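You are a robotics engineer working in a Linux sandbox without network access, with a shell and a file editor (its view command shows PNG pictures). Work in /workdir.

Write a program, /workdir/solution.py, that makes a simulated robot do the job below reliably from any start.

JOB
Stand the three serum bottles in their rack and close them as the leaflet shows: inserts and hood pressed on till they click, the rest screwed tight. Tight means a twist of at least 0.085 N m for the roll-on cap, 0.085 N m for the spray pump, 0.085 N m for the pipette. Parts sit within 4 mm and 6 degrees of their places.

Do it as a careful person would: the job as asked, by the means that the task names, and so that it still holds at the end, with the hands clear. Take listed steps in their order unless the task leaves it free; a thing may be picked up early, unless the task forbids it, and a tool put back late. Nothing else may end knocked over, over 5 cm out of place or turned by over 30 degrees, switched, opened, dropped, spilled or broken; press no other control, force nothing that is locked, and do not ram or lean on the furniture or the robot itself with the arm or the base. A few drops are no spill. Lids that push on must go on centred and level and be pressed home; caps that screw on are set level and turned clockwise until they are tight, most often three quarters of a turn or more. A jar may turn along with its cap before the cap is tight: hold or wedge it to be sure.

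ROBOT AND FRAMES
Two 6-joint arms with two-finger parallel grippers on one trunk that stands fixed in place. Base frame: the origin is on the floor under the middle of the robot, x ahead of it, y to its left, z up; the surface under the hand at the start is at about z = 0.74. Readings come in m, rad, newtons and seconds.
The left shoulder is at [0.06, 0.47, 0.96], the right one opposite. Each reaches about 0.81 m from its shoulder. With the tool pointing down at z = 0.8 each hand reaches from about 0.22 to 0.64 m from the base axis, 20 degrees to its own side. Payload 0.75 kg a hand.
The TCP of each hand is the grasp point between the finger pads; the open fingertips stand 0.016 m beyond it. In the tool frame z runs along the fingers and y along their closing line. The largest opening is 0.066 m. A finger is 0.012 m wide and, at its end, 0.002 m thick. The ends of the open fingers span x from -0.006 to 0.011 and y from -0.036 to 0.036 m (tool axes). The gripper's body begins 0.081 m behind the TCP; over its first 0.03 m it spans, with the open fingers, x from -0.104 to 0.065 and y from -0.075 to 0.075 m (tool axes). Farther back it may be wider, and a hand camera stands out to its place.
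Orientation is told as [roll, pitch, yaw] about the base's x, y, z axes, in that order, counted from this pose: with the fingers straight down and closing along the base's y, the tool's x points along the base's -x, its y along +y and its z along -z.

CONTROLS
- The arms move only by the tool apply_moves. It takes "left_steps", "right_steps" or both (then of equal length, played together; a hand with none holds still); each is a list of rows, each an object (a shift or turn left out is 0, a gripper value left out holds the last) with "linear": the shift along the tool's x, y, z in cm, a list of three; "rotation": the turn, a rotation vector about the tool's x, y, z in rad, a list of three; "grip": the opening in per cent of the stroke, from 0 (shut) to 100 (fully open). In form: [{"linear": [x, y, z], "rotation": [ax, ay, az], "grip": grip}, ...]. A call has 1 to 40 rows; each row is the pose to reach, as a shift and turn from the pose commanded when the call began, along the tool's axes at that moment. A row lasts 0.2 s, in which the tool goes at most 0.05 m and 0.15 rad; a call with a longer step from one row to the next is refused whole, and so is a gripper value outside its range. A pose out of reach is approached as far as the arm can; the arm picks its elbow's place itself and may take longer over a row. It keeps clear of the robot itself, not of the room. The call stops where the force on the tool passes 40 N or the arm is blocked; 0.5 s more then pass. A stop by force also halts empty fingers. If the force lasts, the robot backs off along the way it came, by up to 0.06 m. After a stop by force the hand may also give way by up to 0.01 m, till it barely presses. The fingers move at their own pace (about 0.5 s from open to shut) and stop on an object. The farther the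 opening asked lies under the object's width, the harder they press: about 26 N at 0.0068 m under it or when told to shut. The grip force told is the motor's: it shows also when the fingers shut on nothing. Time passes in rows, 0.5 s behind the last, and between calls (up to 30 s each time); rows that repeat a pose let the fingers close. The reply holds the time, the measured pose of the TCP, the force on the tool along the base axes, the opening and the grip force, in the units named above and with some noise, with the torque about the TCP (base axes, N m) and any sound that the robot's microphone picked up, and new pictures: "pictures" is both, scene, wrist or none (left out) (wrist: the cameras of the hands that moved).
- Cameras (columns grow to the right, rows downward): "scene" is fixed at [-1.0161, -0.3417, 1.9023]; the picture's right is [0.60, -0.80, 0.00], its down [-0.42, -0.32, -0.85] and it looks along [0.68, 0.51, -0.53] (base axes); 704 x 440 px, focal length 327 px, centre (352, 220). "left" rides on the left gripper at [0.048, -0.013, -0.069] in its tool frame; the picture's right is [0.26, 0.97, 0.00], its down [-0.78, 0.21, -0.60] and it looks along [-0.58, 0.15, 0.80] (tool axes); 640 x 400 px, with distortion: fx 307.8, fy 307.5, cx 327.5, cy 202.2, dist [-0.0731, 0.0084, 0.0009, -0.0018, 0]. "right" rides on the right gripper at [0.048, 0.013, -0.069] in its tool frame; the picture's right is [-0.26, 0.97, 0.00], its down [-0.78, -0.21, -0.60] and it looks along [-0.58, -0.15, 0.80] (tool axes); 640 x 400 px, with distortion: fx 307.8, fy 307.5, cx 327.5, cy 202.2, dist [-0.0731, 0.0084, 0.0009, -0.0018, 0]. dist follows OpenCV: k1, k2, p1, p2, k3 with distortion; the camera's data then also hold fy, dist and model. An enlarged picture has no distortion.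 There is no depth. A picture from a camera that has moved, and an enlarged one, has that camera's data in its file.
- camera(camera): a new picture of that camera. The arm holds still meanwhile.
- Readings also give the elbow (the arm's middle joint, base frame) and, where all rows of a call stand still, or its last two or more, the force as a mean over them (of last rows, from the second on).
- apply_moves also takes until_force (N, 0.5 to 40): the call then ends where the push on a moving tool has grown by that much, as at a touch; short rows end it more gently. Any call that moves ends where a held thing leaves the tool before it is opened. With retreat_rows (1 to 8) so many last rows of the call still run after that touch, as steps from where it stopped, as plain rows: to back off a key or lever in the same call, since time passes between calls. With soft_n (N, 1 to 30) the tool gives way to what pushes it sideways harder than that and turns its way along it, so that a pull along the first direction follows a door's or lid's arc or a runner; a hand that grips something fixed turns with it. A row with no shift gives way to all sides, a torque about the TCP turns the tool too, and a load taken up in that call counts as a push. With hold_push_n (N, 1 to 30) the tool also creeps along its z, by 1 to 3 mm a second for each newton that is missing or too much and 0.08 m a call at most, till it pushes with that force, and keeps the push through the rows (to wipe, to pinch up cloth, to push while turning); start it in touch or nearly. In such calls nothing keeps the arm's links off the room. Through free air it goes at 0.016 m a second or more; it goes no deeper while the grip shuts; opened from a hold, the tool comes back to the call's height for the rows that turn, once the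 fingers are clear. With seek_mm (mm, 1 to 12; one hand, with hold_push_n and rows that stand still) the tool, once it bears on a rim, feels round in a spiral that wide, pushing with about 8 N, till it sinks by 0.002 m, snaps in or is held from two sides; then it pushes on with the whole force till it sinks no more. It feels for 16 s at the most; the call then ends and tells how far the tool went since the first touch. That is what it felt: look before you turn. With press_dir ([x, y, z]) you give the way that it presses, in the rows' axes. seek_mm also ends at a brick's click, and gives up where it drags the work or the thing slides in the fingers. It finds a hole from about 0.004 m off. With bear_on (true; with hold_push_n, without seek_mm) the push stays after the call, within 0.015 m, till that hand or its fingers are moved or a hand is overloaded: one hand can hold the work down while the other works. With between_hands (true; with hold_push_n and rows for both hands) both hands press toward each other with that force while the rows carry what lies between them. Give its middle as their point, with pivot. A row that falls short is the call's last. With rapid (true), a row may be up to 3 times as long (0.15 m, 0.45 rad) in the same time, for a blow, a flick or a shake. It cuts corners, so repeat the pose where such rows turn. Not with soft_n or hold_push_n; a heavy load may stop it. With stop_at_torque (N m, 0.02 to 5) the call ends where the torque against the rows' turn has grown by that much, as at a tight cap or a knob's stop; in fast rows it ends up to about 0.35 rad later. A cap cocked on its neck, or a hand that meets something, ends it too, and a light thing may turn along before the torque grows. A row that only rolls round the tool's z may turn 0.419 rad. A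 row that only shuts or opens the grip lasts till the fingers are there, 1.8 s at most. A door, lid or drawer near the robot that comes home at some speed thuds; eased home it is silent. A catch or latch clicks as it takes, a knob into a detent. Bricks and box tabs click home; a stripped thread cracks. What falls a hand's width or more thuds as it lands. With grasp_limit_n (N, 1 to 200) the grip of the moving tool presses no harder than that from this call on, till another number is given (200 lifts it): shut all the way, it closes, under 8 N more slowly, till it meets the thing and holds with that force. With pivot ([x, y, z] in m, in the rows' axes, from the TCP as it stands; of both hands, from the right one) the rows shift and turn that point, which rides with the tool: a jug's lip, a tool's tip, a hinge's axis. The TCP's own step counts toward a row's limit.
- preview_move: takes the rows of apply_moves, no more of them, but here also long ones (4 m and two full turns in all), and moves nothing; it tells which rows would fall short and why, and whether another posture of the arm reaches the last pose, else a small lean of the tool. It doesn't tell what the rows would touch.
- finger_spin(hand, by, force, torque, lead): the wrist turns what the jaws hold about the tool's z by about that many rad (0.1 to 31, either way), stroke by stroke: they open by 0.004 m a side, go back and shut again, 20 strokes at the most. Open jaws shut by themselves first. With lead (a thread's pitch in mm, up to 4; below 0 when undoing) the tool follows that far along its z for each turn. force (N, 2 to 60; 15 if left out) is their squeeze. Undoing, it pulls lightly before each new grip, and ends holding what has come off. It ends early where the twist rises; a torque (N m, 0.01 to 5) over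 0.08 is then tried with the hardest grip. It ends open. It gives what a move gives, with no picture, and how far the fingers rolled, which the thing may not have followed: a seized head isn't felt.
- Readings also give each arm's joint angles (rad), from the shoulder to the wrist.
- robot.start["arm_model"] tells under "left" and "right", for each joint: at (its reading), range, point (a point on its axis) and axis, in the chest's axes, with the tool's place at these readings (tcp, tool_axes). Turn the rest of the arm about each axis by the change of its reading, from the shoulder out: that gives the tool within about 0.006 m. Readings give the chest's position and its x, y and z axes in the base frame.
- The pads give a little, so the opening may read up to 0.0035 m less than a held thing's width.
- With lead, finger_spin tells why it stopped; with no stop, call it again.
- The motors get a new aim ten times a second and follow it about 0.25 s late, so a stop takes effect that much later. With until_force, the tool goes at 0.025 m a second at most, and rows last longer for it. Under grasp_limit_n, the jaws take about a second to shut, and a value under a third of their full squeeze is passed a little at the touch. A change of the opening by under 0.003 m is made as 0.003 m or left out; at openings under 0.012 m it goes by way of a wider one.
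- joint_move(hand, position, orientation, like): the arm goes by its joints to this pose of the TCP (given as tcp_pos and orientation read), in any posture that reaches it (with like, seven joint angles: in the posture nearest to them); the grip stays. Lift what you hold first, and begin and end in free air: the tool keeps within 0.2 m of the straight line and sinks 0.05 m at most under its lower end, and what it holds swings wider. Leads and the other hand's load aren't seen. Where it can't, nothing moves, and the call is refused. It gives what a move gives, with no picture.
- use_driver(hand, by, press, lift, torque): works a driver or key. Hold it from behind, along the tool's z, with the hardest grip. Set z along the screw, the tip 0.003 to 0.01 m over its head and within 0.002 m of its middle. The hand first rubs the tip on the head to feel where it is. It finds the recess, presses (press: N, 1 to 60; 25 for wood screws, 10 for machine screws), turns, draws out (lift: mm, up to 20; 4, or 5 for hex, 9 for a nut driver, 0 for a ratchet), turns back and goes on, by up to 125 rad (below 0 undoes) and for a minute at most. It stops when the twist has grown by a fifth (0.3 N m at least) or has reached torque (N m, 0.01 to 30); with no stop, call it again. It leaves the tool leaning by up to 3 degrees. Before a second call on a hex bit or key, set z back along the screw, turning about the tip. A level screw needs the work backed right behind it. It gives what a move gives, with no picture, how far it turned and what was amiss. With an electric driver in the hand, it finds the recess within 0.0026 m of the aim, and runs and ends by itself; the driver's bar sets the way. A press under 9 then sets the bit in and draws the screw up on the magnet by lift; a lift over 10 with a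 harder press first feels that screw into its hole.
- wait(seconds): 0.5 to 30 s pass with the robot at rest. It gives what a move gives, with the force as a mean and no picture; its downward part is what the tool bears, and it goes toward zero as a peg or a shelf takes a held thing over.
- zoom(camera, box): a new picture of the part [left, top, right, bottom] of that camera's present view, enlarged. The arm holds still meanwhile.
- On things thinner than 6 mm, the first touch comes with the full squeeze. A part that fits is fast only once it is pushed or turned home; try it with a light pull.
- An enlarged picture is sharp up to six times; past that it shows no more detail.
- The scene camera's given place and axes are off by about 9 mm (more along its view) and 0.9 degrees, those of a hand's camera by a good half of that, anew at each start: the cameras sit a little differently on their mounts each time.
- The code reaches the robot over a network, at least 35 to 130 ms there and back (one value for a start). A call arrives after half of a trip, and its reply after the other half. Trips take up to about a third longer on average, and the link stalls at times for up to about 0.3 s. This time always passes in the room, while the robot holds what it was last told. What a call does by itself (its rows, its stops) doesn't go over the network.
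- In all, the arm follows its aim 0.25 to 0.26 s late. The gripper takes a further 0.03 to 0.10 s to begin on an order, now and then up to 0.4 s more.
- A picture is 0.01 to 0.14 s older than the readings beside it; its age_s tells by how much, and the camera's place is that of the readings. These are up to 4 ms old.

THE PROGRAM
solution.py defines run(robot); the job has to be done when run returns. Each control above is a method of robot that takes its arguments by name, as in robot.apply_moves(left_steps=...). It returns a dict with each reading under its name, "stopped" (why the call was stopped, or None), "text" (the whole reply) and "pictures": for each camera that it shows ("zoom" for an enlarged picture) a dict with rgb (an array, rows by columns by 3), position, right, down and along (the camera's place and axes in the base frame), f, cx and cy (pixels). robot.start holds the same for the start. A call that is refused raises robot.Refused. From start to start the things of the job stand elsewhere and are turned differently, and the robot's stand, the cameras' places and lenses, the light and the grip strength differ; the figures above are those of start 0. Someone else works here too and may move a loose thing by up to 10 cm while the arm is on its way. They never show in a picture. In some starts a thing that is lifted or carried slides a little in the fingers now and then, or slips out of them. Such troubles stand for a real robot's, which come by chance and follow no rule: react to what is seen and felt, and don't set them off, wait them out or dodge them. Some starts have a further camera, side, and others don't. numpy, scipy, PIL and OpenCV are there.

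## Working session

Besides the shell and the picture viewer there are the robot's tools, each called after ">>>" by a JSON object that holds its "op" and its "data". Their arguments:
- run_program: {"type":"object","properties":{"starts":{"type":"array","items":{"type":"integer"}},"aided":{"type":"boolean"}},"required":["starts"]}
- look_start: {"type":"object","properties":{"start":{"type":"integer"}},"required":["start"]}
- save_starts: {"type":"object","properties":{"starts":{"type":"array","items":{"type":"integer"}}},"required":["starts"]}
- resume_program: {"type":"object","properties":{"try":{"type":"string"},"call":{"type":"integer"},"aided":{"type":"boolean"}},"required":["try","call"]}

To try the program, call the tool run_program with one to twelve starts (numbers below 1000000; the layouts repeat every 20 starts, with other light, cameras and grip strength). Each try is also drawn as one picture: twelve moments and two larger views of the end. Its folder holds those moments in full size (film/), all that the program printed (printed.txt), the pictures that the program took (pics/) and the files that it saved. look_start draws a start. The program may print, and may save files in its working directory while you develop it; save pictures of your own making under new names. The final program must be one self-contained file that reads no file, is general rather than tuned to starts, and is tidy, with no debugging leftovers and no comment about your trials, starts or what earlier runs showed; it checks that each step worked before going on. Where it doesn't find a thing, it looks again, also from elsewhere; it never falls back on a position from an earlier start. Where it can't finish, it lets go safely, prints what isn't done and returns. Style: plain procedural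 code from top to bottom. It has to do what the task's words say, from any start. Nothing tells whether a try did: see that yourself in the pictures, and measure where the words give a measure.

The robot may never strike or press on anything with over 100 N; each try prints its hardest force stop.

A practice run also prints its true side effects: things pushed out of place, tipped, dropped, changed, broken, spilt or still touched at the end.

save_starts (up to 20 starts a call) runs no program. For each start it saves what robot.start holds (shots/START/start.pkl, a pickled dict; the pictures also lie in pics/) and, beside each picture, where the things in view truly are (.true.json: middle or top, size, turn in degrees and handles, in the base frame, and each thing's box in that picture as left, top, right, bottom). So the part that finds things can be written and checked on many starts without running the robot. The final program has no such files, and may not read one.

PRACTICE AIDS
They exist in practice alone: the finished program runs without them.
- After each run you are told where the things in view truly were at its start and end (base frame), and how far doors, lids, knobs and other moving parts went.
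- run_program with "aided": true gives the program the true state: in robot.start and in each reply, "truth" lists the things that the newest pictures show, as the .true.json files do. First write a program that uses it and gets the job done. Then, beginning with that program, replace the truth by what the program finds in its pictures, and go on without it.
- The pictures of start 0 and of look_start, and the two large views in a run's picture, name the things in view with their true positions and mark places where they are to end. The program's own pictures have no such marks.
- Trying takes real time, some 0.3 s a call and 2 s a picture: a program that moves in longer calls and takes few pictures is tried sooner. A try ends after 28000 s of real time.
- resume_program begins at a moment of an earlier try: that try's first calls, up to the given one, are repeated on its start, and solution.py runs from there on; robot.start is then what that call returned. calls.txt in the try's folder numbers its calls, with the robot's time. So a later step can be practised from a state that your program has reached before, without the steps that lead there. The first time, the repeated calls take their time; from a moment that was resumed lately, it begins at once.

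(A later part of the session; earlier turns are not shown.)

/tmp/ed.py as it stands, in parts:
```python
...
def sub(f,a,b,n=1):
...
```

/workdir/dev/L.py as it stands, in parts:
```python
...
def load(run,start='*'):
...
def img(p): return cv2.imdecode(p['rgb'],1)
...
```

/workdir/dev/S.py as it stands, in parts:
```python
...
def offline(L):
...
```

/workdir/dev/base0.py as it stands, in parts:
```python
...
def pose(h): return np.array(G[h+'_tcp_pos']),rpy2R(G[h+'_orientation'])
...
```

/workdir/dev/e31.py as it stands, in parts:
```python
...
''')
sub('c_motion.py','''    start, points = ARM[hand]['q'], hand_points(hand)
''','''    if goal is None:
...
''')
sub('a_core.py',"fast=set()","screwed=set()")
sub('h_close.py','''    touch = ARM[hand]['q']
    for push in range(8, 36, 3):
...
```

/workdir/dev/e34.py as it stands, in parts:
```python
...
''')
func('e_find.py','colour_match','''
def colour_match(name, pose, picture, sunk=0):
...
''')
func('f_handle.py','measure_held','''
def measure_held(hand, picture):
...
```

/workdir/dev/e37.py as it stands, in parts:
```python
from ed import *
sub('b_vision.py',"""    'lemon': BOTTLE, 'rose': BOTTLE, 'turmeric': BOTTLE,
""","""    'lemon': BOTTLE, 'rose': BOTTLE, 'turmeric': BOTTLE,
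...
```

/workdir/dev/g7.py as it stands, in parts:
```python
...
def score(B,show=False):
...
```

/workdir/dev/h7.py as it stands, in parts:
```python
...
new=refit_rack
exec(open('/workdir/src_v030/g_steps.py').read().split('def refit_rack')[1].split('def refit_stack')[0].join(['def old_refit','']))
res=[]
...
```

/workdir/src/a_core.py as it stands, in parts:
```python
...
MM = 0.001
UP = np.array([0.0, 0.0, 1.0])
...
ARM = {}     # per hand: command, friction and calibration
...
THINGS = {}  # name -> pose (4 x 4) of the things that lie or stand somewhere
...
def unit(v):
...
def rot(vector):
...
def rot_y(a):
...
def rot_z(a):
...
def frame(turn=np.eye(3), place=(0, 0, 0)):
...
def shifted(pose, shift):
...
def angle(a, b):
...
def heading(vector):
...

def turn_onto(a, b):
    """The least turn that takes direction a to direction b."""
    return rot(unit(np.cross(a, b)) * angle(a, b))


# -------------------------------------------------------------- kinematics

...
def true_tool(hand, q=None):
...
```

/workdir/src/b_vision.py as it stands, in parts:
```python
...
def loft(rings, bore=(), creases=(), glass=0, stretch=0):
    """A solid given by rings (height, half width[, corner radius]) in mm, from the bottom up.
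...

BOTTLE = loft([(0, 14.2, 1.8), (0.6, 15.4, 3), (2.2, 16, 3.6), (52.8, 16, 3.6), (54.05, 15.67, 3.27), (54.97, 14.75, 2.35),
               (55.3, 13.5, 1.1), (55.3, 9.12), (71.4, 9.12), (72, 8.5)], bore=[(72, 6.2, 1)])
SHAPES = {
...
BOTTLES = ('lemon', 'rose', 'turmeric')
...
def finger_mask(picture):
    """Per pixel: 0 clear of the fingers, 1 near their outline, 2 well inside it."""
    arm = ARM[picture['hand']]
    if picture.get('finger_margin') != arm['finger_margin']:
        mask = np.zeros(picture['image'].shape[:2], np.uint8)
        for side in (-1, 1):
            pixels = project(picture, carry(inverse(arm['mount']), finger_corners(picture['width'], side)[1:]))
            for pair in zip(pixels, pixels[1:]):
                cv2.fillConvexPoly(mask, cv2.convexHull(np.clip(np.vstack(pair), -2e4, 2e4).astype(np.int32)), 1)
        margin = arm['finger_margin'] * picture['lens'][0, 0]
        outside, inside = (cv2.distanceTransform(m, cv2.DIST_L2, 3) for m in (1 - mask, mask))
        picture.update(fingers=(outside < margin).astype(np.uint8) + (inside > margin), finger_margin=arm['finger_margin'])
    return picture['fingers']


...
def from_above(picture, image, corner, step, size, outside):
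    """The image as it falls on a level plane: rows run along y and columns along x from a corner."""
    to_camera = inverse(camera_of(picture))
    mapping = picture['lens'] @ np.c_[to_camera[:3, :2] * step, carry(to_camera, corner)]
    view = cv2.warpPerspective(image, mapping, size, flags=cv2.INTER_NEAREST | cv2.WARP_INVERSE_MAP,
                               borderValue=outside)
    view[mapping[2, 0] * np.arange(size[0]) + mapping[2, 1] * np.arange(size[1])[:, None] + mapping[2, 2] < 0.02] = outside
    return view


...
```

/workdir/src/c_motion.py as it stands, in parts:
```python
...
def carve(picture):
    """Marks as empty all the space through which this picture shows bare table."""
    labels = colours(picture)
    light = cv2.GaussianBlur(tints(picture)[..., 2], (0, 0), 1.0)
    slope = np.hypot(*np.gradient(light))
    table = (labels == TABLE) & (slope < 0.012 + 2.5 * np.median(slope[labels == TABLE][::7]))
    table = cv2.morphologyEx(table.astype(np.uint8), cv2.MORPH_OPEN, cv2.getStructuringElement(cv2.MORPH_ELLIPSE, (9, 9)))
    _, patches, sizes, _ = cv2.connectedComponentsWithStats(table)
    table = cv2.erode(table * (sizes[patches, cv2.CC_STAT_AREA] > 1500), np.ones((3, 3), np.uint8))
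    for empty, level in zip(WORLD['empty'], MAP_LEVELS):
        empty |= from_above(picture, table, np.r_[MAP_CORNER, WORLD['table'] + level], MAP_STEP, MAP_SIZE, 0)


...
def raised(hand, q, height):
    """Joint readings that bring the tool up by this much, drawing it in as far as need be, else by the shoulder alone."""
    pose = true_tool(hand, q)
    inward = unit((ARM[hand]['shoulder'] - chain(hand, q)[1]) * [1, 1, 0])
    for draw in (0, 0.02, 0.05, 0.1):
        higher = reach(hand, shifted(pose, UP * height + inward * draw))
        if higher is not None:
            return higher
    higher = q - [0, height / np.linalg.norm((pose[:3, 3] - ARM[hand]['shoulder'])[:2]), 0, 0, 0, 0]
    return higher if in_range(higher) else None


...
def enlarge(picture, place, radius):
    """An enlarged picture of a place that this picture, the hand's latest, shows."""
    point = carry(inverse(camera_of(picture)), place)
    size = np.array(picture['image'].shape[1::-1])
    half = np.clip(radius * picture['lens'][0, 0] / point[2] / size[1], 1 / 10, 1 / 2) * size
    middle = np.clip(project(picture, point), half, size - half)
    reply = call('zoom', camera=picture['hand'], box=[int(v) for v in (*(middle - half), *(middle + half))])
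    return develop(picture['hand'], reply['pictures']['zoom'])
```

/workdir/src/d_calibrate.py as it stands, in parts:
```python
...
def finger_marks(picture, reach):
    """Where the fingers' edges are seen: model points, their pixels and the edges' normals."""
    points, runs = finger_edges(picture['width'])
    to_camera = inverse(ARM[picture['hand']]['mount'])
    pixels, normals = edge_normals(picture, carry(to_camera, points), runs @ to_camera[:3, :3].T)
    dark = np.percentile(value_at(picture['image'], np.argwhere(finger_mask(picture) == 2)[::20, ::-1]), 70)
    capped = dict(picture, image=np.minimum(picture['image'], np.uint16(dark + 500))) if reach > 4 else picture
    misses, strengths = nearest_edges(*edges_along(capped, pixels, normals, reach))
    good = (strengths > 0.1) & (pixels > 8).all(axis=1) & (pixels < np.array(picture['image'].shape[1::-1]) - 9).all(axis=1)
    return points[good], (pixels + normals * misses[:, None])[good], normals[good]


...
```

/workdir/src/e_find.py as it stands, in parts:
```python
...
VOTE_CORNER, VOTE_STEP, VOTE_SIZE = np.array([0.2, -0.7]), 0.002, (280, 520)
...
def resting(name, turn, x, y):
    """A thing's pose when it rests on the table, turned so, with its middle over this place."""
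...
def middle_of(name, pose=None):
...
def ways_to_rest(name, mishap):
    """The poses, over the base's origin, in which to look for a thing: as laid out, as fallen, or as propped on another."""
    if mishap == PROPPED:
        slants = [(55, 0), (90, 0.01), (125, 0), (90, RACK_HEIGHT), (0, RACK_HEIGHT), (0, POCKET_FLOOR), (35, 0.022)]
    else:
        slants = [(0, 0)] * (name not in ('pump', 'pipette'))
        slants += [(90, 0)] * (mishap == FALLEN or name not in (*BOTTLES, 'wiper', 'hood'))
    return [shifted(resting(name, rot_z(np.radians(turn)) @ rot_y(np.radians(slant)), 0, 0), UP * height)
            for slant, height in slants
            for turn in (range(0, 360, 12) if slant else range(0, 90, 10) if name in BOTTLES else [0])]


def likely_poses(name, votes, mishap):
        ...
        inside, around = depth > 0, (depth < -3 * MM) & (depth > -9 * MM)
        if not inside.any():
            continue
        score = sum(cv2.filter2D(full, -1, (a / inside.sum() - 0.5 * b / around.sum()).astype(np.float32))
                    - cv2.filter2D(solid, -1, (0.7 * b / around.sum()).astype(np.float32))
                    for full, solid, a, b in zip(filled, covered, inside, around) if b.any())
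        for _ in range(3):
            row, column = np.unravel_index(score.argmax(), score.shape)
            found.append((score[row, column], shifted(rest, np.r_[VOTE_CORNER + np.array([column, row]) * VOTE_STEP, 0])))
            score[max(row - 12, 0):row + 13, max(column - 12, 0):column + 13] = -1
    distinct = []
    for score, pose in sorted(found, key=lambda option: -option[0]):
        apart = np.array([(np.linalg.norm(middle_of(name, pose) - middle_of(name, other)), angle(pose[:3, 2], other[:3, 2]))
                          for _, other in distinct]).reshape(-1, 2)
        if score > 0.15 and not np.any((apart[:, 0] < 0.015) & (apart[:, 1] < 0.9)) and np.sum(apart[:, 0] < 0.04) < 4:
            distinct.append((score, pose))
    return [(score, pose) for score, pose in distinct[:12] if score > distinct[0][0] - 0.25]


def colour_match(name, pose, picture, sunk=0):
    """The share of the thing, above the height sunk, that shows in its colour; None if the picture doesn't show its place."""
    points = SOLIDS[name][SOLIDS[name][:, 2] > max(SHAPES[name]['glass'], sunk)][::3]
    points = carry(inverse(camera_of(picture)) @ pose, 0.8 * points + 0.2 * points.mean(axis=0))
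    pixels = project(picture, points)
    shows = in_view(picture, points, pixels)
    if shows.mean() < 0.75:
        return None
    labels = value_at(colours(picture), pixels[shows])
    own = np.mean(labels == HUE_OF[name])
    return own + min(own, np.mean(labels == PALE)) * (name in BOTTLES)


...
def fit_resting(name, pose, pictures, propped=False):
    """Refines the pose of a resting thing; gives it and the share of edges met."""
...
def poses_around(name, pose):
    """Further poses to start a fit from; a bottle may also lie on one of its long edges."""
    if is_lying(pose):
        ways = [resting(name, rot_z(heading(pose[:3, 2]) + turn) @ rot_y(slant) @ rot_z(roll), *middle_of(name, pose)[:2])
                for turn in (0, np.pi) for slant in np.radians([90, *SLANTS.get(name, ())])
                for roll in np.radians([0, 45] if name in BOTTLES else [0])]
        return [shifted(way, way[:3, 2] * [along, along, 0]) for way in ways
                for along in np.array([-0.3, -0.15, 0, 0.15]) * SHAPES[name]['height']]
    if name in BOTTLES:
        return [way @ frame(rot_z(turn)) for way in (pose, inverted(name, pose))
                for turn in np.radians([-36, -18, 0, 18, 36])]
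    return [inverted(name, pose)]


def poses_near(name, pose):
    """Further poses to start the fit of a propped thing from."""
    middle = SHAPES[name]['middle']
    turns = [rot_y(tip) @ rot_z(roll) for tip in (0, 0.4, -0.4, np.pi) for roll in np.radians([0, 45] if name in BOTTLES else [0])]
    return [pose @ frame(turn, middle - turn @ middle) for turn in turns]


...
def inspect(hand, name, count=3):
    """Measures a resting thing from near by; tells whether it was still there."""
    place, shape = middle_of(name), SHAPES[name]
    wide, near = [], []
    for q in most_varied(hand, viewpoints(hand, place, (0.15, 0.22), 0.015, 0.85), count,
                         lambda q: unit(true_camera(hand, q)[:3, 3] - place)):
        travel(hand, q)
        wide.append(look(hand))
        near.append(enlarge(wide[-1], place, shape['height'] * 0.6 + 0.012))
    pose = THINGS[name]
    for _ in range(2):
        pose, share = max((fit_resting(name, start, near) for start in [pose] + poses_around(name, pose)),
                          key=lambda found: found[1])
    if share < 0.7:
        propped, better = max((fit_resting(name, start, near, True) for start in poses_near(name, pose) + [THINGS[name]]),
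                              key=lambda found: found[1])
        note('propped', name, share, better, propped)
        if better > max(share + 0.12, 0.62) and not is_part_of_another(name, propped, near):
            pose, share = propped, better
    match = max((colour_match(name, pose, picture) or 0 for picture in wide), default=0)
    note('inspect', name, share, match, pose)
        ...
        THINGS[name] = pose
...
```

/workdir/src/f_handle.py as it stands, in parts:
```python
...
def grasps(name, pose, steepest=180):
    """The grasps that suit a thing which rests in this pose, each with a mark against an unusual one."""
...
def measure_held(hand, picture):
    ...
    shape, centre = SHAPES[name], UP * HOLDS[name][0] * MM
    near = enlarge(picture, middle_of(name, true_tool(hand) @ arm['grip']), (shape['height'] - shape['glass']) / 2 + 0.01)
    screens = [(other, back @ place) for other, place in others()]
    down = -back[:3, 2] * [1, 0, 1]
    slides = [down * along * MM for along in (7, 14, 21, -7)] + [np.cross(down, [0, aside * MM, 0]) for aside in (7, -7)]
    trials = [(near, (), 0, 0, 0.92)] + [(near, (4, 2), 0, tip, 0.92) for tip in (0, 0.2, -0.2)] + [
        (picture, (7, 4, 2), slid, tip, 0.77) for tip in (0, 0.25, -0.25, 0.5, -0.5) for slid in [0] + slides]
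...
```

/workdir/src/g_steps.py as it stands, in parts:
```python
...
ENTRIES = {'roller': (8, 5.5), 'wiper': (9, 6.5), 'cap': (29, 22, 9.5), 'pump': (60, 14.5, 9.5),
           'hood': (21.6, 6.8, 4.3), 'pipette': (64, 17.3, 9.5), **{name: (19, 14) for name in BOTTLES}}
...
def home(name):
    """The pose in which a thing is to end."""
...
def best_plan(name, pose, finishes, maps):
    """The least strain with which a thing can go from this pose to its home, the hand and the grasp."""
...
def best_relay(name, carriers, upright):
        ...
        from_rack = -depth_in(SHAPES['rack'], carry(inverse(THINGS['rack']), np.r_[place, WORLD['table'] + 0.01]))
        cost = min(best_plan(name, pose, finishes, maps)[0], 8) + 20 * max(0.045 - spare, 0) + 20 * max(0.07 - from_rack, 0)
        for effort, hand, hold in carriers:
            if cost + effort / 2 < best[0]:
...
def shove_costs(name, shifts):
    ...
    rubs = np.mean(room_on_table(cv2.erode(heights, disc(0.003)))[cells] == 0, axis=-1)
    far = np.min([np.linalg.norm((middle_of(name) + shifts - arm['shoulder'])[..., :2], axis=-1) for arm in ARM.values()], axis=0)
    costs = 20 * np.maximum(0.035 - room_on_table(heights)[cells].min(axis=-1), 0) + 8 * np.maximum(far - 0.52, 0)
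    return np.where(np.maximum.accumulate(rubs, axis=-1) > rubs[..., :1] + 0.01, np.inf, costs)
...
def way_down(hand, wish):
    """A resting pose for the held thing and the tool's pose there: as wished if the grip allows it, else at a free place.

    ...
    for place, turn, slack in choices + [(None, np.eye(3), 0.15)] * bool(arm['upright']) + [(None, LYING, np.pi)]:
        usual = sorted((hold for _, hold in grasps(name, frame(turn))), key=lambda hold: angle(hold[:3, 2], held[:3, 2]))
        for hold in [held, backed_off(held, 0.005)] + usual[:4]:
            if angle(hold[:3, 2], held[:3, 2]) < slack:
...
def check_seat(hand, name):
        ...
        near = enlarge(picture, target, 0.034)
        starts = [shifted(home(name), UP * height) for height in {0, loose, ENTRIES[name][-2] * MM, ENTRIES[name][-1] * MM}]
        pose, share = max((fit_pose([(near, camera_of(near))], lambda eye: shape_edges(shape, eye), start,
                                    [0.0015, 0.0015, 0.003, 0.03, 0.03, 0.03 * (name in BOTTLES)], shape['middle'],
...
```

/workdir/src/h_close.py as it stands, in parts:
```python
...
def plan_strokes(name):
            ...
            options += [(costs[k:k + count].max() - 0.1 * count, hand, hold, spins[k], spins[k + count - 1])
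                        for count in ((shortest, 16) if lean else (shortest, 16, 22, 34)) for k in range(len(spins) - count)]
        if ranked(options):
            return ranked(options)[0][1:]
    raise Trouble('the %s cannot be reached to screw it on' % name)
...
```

```bash
cd /workdir/dev; cat > q3.py <<'E'
from S import *
L=load(39,112); offline(L)
# pictures that see the leaflet best
best=[]
for i in range(1,len(L)):
    if L[i][0]=='apply_moves' and L[i][3]['pictures']:
        h=list(L[i][3]['pictures'])[0]; p=L[i][3]['pictures'][h]
        d=np.array([0.773,-0.138,0.873])-p['position']; x,y,z=d@p['right'],d@p['down'],d@p['along']
        if z>0: best.append((np.hypot(x/z,(y/z+0.2)*1.5)+z,i,h))
best.sort(); print(best[:5])
ims=[img(L[i][3]['pictures'][h]) for _,i,h in best[:2]]
last=[i for i in range(len(L)) if L[i][0]=='apply_moves' and L[i][3]['pictures']][-2:]
ims+=[img(list(L[i][3]['pictures'].values())[0]) for i in last]
cv2.imwrite('/tmp/a.png',np.vstack([np.hstack(ims[:2]),np.hstack(ims[2:])]))
E
python3 q3.py; ls ../runs/002_start1 ../runs/003_start3 | head -40
```

```text
[(np.float64(0.6671240625593471), 1001, 'right'), (np.float64(0.6717537693521193), 1005, 'right'), (np.float64(0.6820530852174185), 988, 'right'), (np.float64(0.8239334688951172), 1045, 'right'), (np.float64(0.8296644977464258), 746, 'right')]
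../runs/002_start1:
calls.txt
film.png
printed.txt
solution.py

../runs/003_start3:
calls.txt
film.png
log.pkl
printed.txt
solution.py
```

View /tmp/a.png

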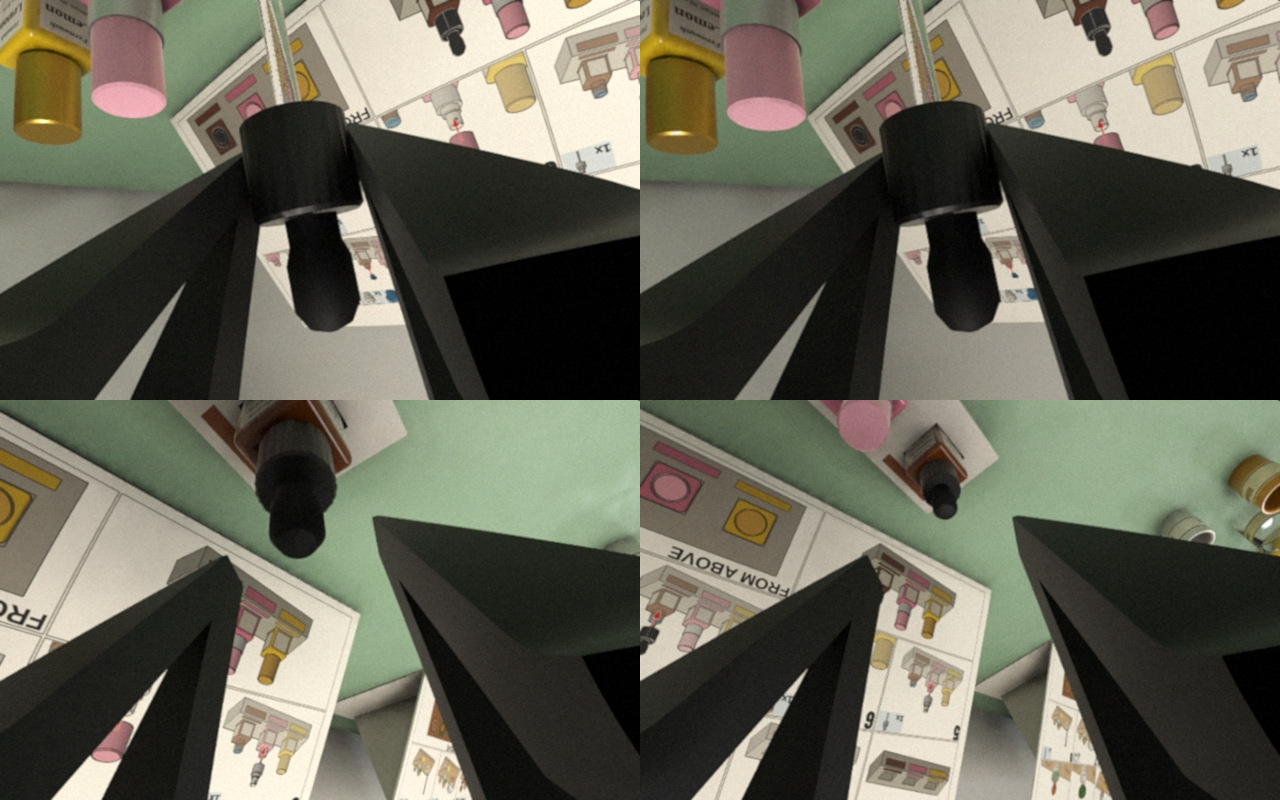

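```bash
cd /workdir/dev; grep -l turn_onto *.py; cat > e41.py <<'E'
from ed import *
sub('a_core.py','''def turn_onto(a, b):
    """The least turn that takes direction a to direction b."""
    return rot(unit(np.cross(a, b)) * angle(a, b))


''','')
sub('b_vision.py','''BOTTLE = loft([(0, 14.2, 1.8), (0.6, 15.4, 3), (2.2, 16, 3.6), (52.8, 16, 3.6), (54.05, 15.67, 3.27), (54.97, 14.75, 2.35),
               (55.3, 13.5, 1.1), (55.3, 9.12), (71.4, 9.12), (72, 8.5)], bore=[(72, 6.2, 1)])''',
'''BOTTLE = loft([(0, 14.2, 1.8), (0.6, 15.4, 3), (2.2, 16, 3.6), (52.8, 16, 3.6), (54.05, 15.67, 3.27),
               (54.97, 14.75, 2.35), (55.3, 13.5, 1.1), (55.3, 9.12), (71.4, 9.12), (72, 8.5)], bore=[(72, 6.2, 1)])''')
sub('b_vision.py','''        picture.update(fingers=(outside < margin).astype(np.uint8) + (inside > margin), finger_margin=arm['finger_margin'])
''','''        picture['fingers'] = (outside < margin).astype(np.uint8) + (inside > margin)
        picture['finger_margin'] = arm['finger_margin']
''')
sub('b_vision.py','''    view[mapping[2, 0] * np.arange(size[0]) + mapping[2, 1] * np.arange(size[1])[:, None] + mapping[2, 2] < 0.02] = outside
''','''    depth = mapping[2, 0] * np.arange(size[0]) + mapping[2, 1] * np.arange(size[1])[:, None] + mapping[2, 2]
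    view[depth < 0.02] = outside
''')
sub('c_motion.py','''    table = cv2.morphologyEx(table.astype(np.uint8), cv2.MORPH_OPEN, cv2.getStructuringElement(cv2.MORPH_ELLIPSE, (9, 9)))
''','''    speck = cv2.getStructuringElement(cv2.MORPH_ELLIPSE, (9, 9))
    table = cv2.morphologyEx(table.astype(np.uint8), cv2.MORPH_OPEN, speck)
''')
sub('c_motion.py','''"""Joint readings that bring the tool up by this much, drawing it in as far as need be, else by the shoulder alone."""''',
'''"""Joint readings that bring the tool up by this much: drawn in as far as need be, else by the shoulder alone."""''')
sub('d_calibrate.py','''    good = (strengths > 0.1) & (pixels > 8).all(axis=1) & (pixels < np.array(picture['image'].shape[1::-1]) - 9).all(axis=1)
''','''    size = np.array(picture['image'].shape[1::-1])
    good = (strengths > 0.1) & (pixels > 8).all(axis=1) & (pixels < size - 9).all(axis=1)
''')
sub('e_find.py','''"""The poses, over the base's origin, in which to look for a thing: as laid out, as fallen, or as propped on another."""''',
'''"""The poses, over the base's origin, in which to look for a thing: laid out, fallen, or propped on another."""''')
sub('e_find.py','''            found.append((score[row, column], shifted(rest, np.r_[VOTE_CORNER + np.array([column, row]) * VOTE_STEP, 0])))
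''','''            place = VOTE_CORNER + np.array([column, row]) * VOTE_STEP
            found.append((score[row, column], shifted(rest, np.r_[place, 0])))
''')
sub('e_find.py','''        apart = np.array([(np.linalg.norm(middle_of(name, pose) - middle_of(name, other)), angle(pose[:3, 2], other[:3, 2]))
                          for _, other in distinct]).reshape(-1, 2)
        if score > 0.15 and not np.any((apart[:, 0] < 0.015) & (apart[:, 1] < 0.9)) and np.sum(apart[:, 0] < 0.04) < 4:
''','''        apart = np.array([np.linalg.norm(middle_of(name, pose) - middle_of(name, other)) for _, other in distinct])
        turned = np.array([angle(pose[:3, 2], other[:3, 2]) for _, other in distinct])
        if score > 0.15 and not np.any((apart < 0.015) & (turned < 0.9)) and np.sum(apart < 0.04) < 4:
''')
sub('e_find.py','''"""The share of the thing, above the height sunk, that shows in its colour; None if the picture doesn't show its place."""''',
'''"""The share of the thing, above the height sunk, that shows in its colour; None if its place doesn't show."""''')
sub('e_find.py','''        ways = [resting(name, rot_z(heading(pose[:3, 2]) + turn) @ rot_y(slant) @ rot_z(roll), *middle_of(name, pose)[:2])
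''','''        place = middle_of(name, pose)[:2]
        ways = [resting(name, rot_z(heading(pose[:3, 2]) + turn) @ rot_y(slant) @ rot_z(roll), *place)
''')
sub('e_find.py','''    turns = [rot_y(tip) @ rot_z(roll) for tip in (0, 0.4, -0.4, np.pi) for roll in np.radians([0, 45] if name in BOTTLES else [0])]
''','''    turns = [rot_y(tip) @ rot_z(roll) for tip in (0, 0.4, -0.4, np.pi)
             for roll in np.radians([0, 45] if name in BOTTLES else [0])]
''')
sub('e_find.py','''        propped, better = max((fit_resting(name, start, near, True) for start in poses_near(name, pose) + [THINGS[name]]),
                              key=lambda found: found[1])
''','''        starts = poses_near(name, pose) + [THINGS[name]]
        propped, better = max((fit_resting(name, start, near, True) for start in starts), key=lambda found: found[1])
''')
sub('f_handle.py','''    near = enlarge(picture, middle_of(name, true_tool(hand) @ arm['grip']), (shape['height'] - shape['glass']) / 2 + 0.01)
''','''    radius = (shape['height'] - shape['glass']) / 2 + 0.01
    near = enlarge(picture, middle_of(name, true_tool(hand) @ arm['grip']), radius)
''')
sub('f_handle.py','''    slides = [down * along * MM for along in (7, 14, 21, -7)] + [np.cross(down, [0, aside * MM, 0]) for aside in (7, -7)]
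''','''    slides = [down * along * MM for along in (7, 14, 21, -7)] + [np.cross(down, [0, s * MM, 0]) for s in (7, -7)]
''')
sub('g_steps.py','''        cost = min(best_plan(name, pose, finishes, maps)[0], 8) + 20 * max(0.045 - spare, 0) + 20 * max(0.07 - from_rack, 0)
''','''        crowding = 20 * max(0.045 - spare, 0) + 20 * max(0.07 - from_rack, 0)
        cost = min(best_plan(name, pose, finishes, maps)[0], 8) + crowding
''')
sub('g_steps.py','''    far = np.min([np.linalg.norm((middle_of(name) + shifts - arm['shoulder'])[..., :2], axis=-1) for arm in ARM.values()], axis=0)
''','''    places = middle_of(name) + shifts
    far = np.min([np.linalg.norm((places - arm['shoulder'])[..., :2], axis=-1) for arm in ARM.values()], axis=0)
''')
sub('g_steps.py','''"""A resting pose for the held thing and the tool's pose there: as wished if the grip allows it, else at a free place.''',
'''"""A resting pose for the held thing and the tool's pose there: as wished if the grip allows, else at a free place.''')
sub('g_steps.py','''        usual = sorted((hold for _, hold in grasps(name, frame(turn))), key=lambda hold: angle(hold[:3, 2], held[:3, 2]))
''','''        usual = [hold for _, hold in grasps(name, frame(turn))]
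        usual.sort(key=lambda hold: angle(hold[:3, 2], held[:3, 2]))
''')
sub('g_steps.py','''        starts = [shifted(home(name), UP * height) for height in {0, loose, ENTRIES[name][-2] * MM, ENTRIES[name][-1] * MM}]
''','''        starts = [shifted(home(name), UP * height) for height in {0, loose, *np.array(ENTRIES[name][-2:]) * MM}]
''')
sub('h_close.py','''                        for count in ((shortest, 16) if lean else (shortest, 16, 22, 34)) for k in range(len(spins) - count)]
''','''                        for count in ((shortest, 16) if lean else (shortest, 16, 22, 34))
                        for k in range(len(spins) - count)]
''')
E
python3 e41.py; cd ..; python3 clean.py; grep -n -i -E "trial|start [0-9]|run [0-9]|debug|test|earlier" solution.py | cut -c1-160
```

```text
e8.py
2253 lines; over 120: []
unused in rack_edges {'eye'}
unused in carve {'empty'}
unused in colour_votes {'count'}
unused in stroke {'turned'}
undefined set()
28:LINK = {}    # the robot, its latest readings and what it has heard
647:        trials = best + np.r_[np.zeros((1, 6)), WORLD['chance'].normal(size=(500, 6))] * size * share
648:        scores = merits[np.arange(len(merits)), np.clip(trials @ rates.T + 21.5, 0, 42).astype(int)].mean(axis=1)
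649:        best = trials[np.argmax(scores - 0.0005 * np.sum(((state[:6] + trials) / doubts[:6]) ** 2, axis=1))]
1006:    """An enlarged picture of a place that this picture, the hand's latest, shows."""
1540:    trials = [(near, (), 0, 0, 0.92)] + [(near, (4, 2), 0, tip, 0.92) for tip in (0, 0.2, -0.2)] + [
1543:    for view, bold, slid, tip, enough in trials:
1958:            for earlier in ORDER[:count]:
1959:                THINGS[earlier] = home(earlier)
2109:    for shortest, lean in sorted(product((11, 8, 6), LEANS), key=lambda kind: abs(kind[1]) - 0.1 * kind[0]):
2122:                        for count in ((shortest, 16) if lean else (shortest, 16, 22, 34))
```

```bash
cd /workdir; rm -rf src_v040; cp -r src src_v040; cp solution.py clean_v040.py; python3 -c "import solution"
```

```text
(no output)
```

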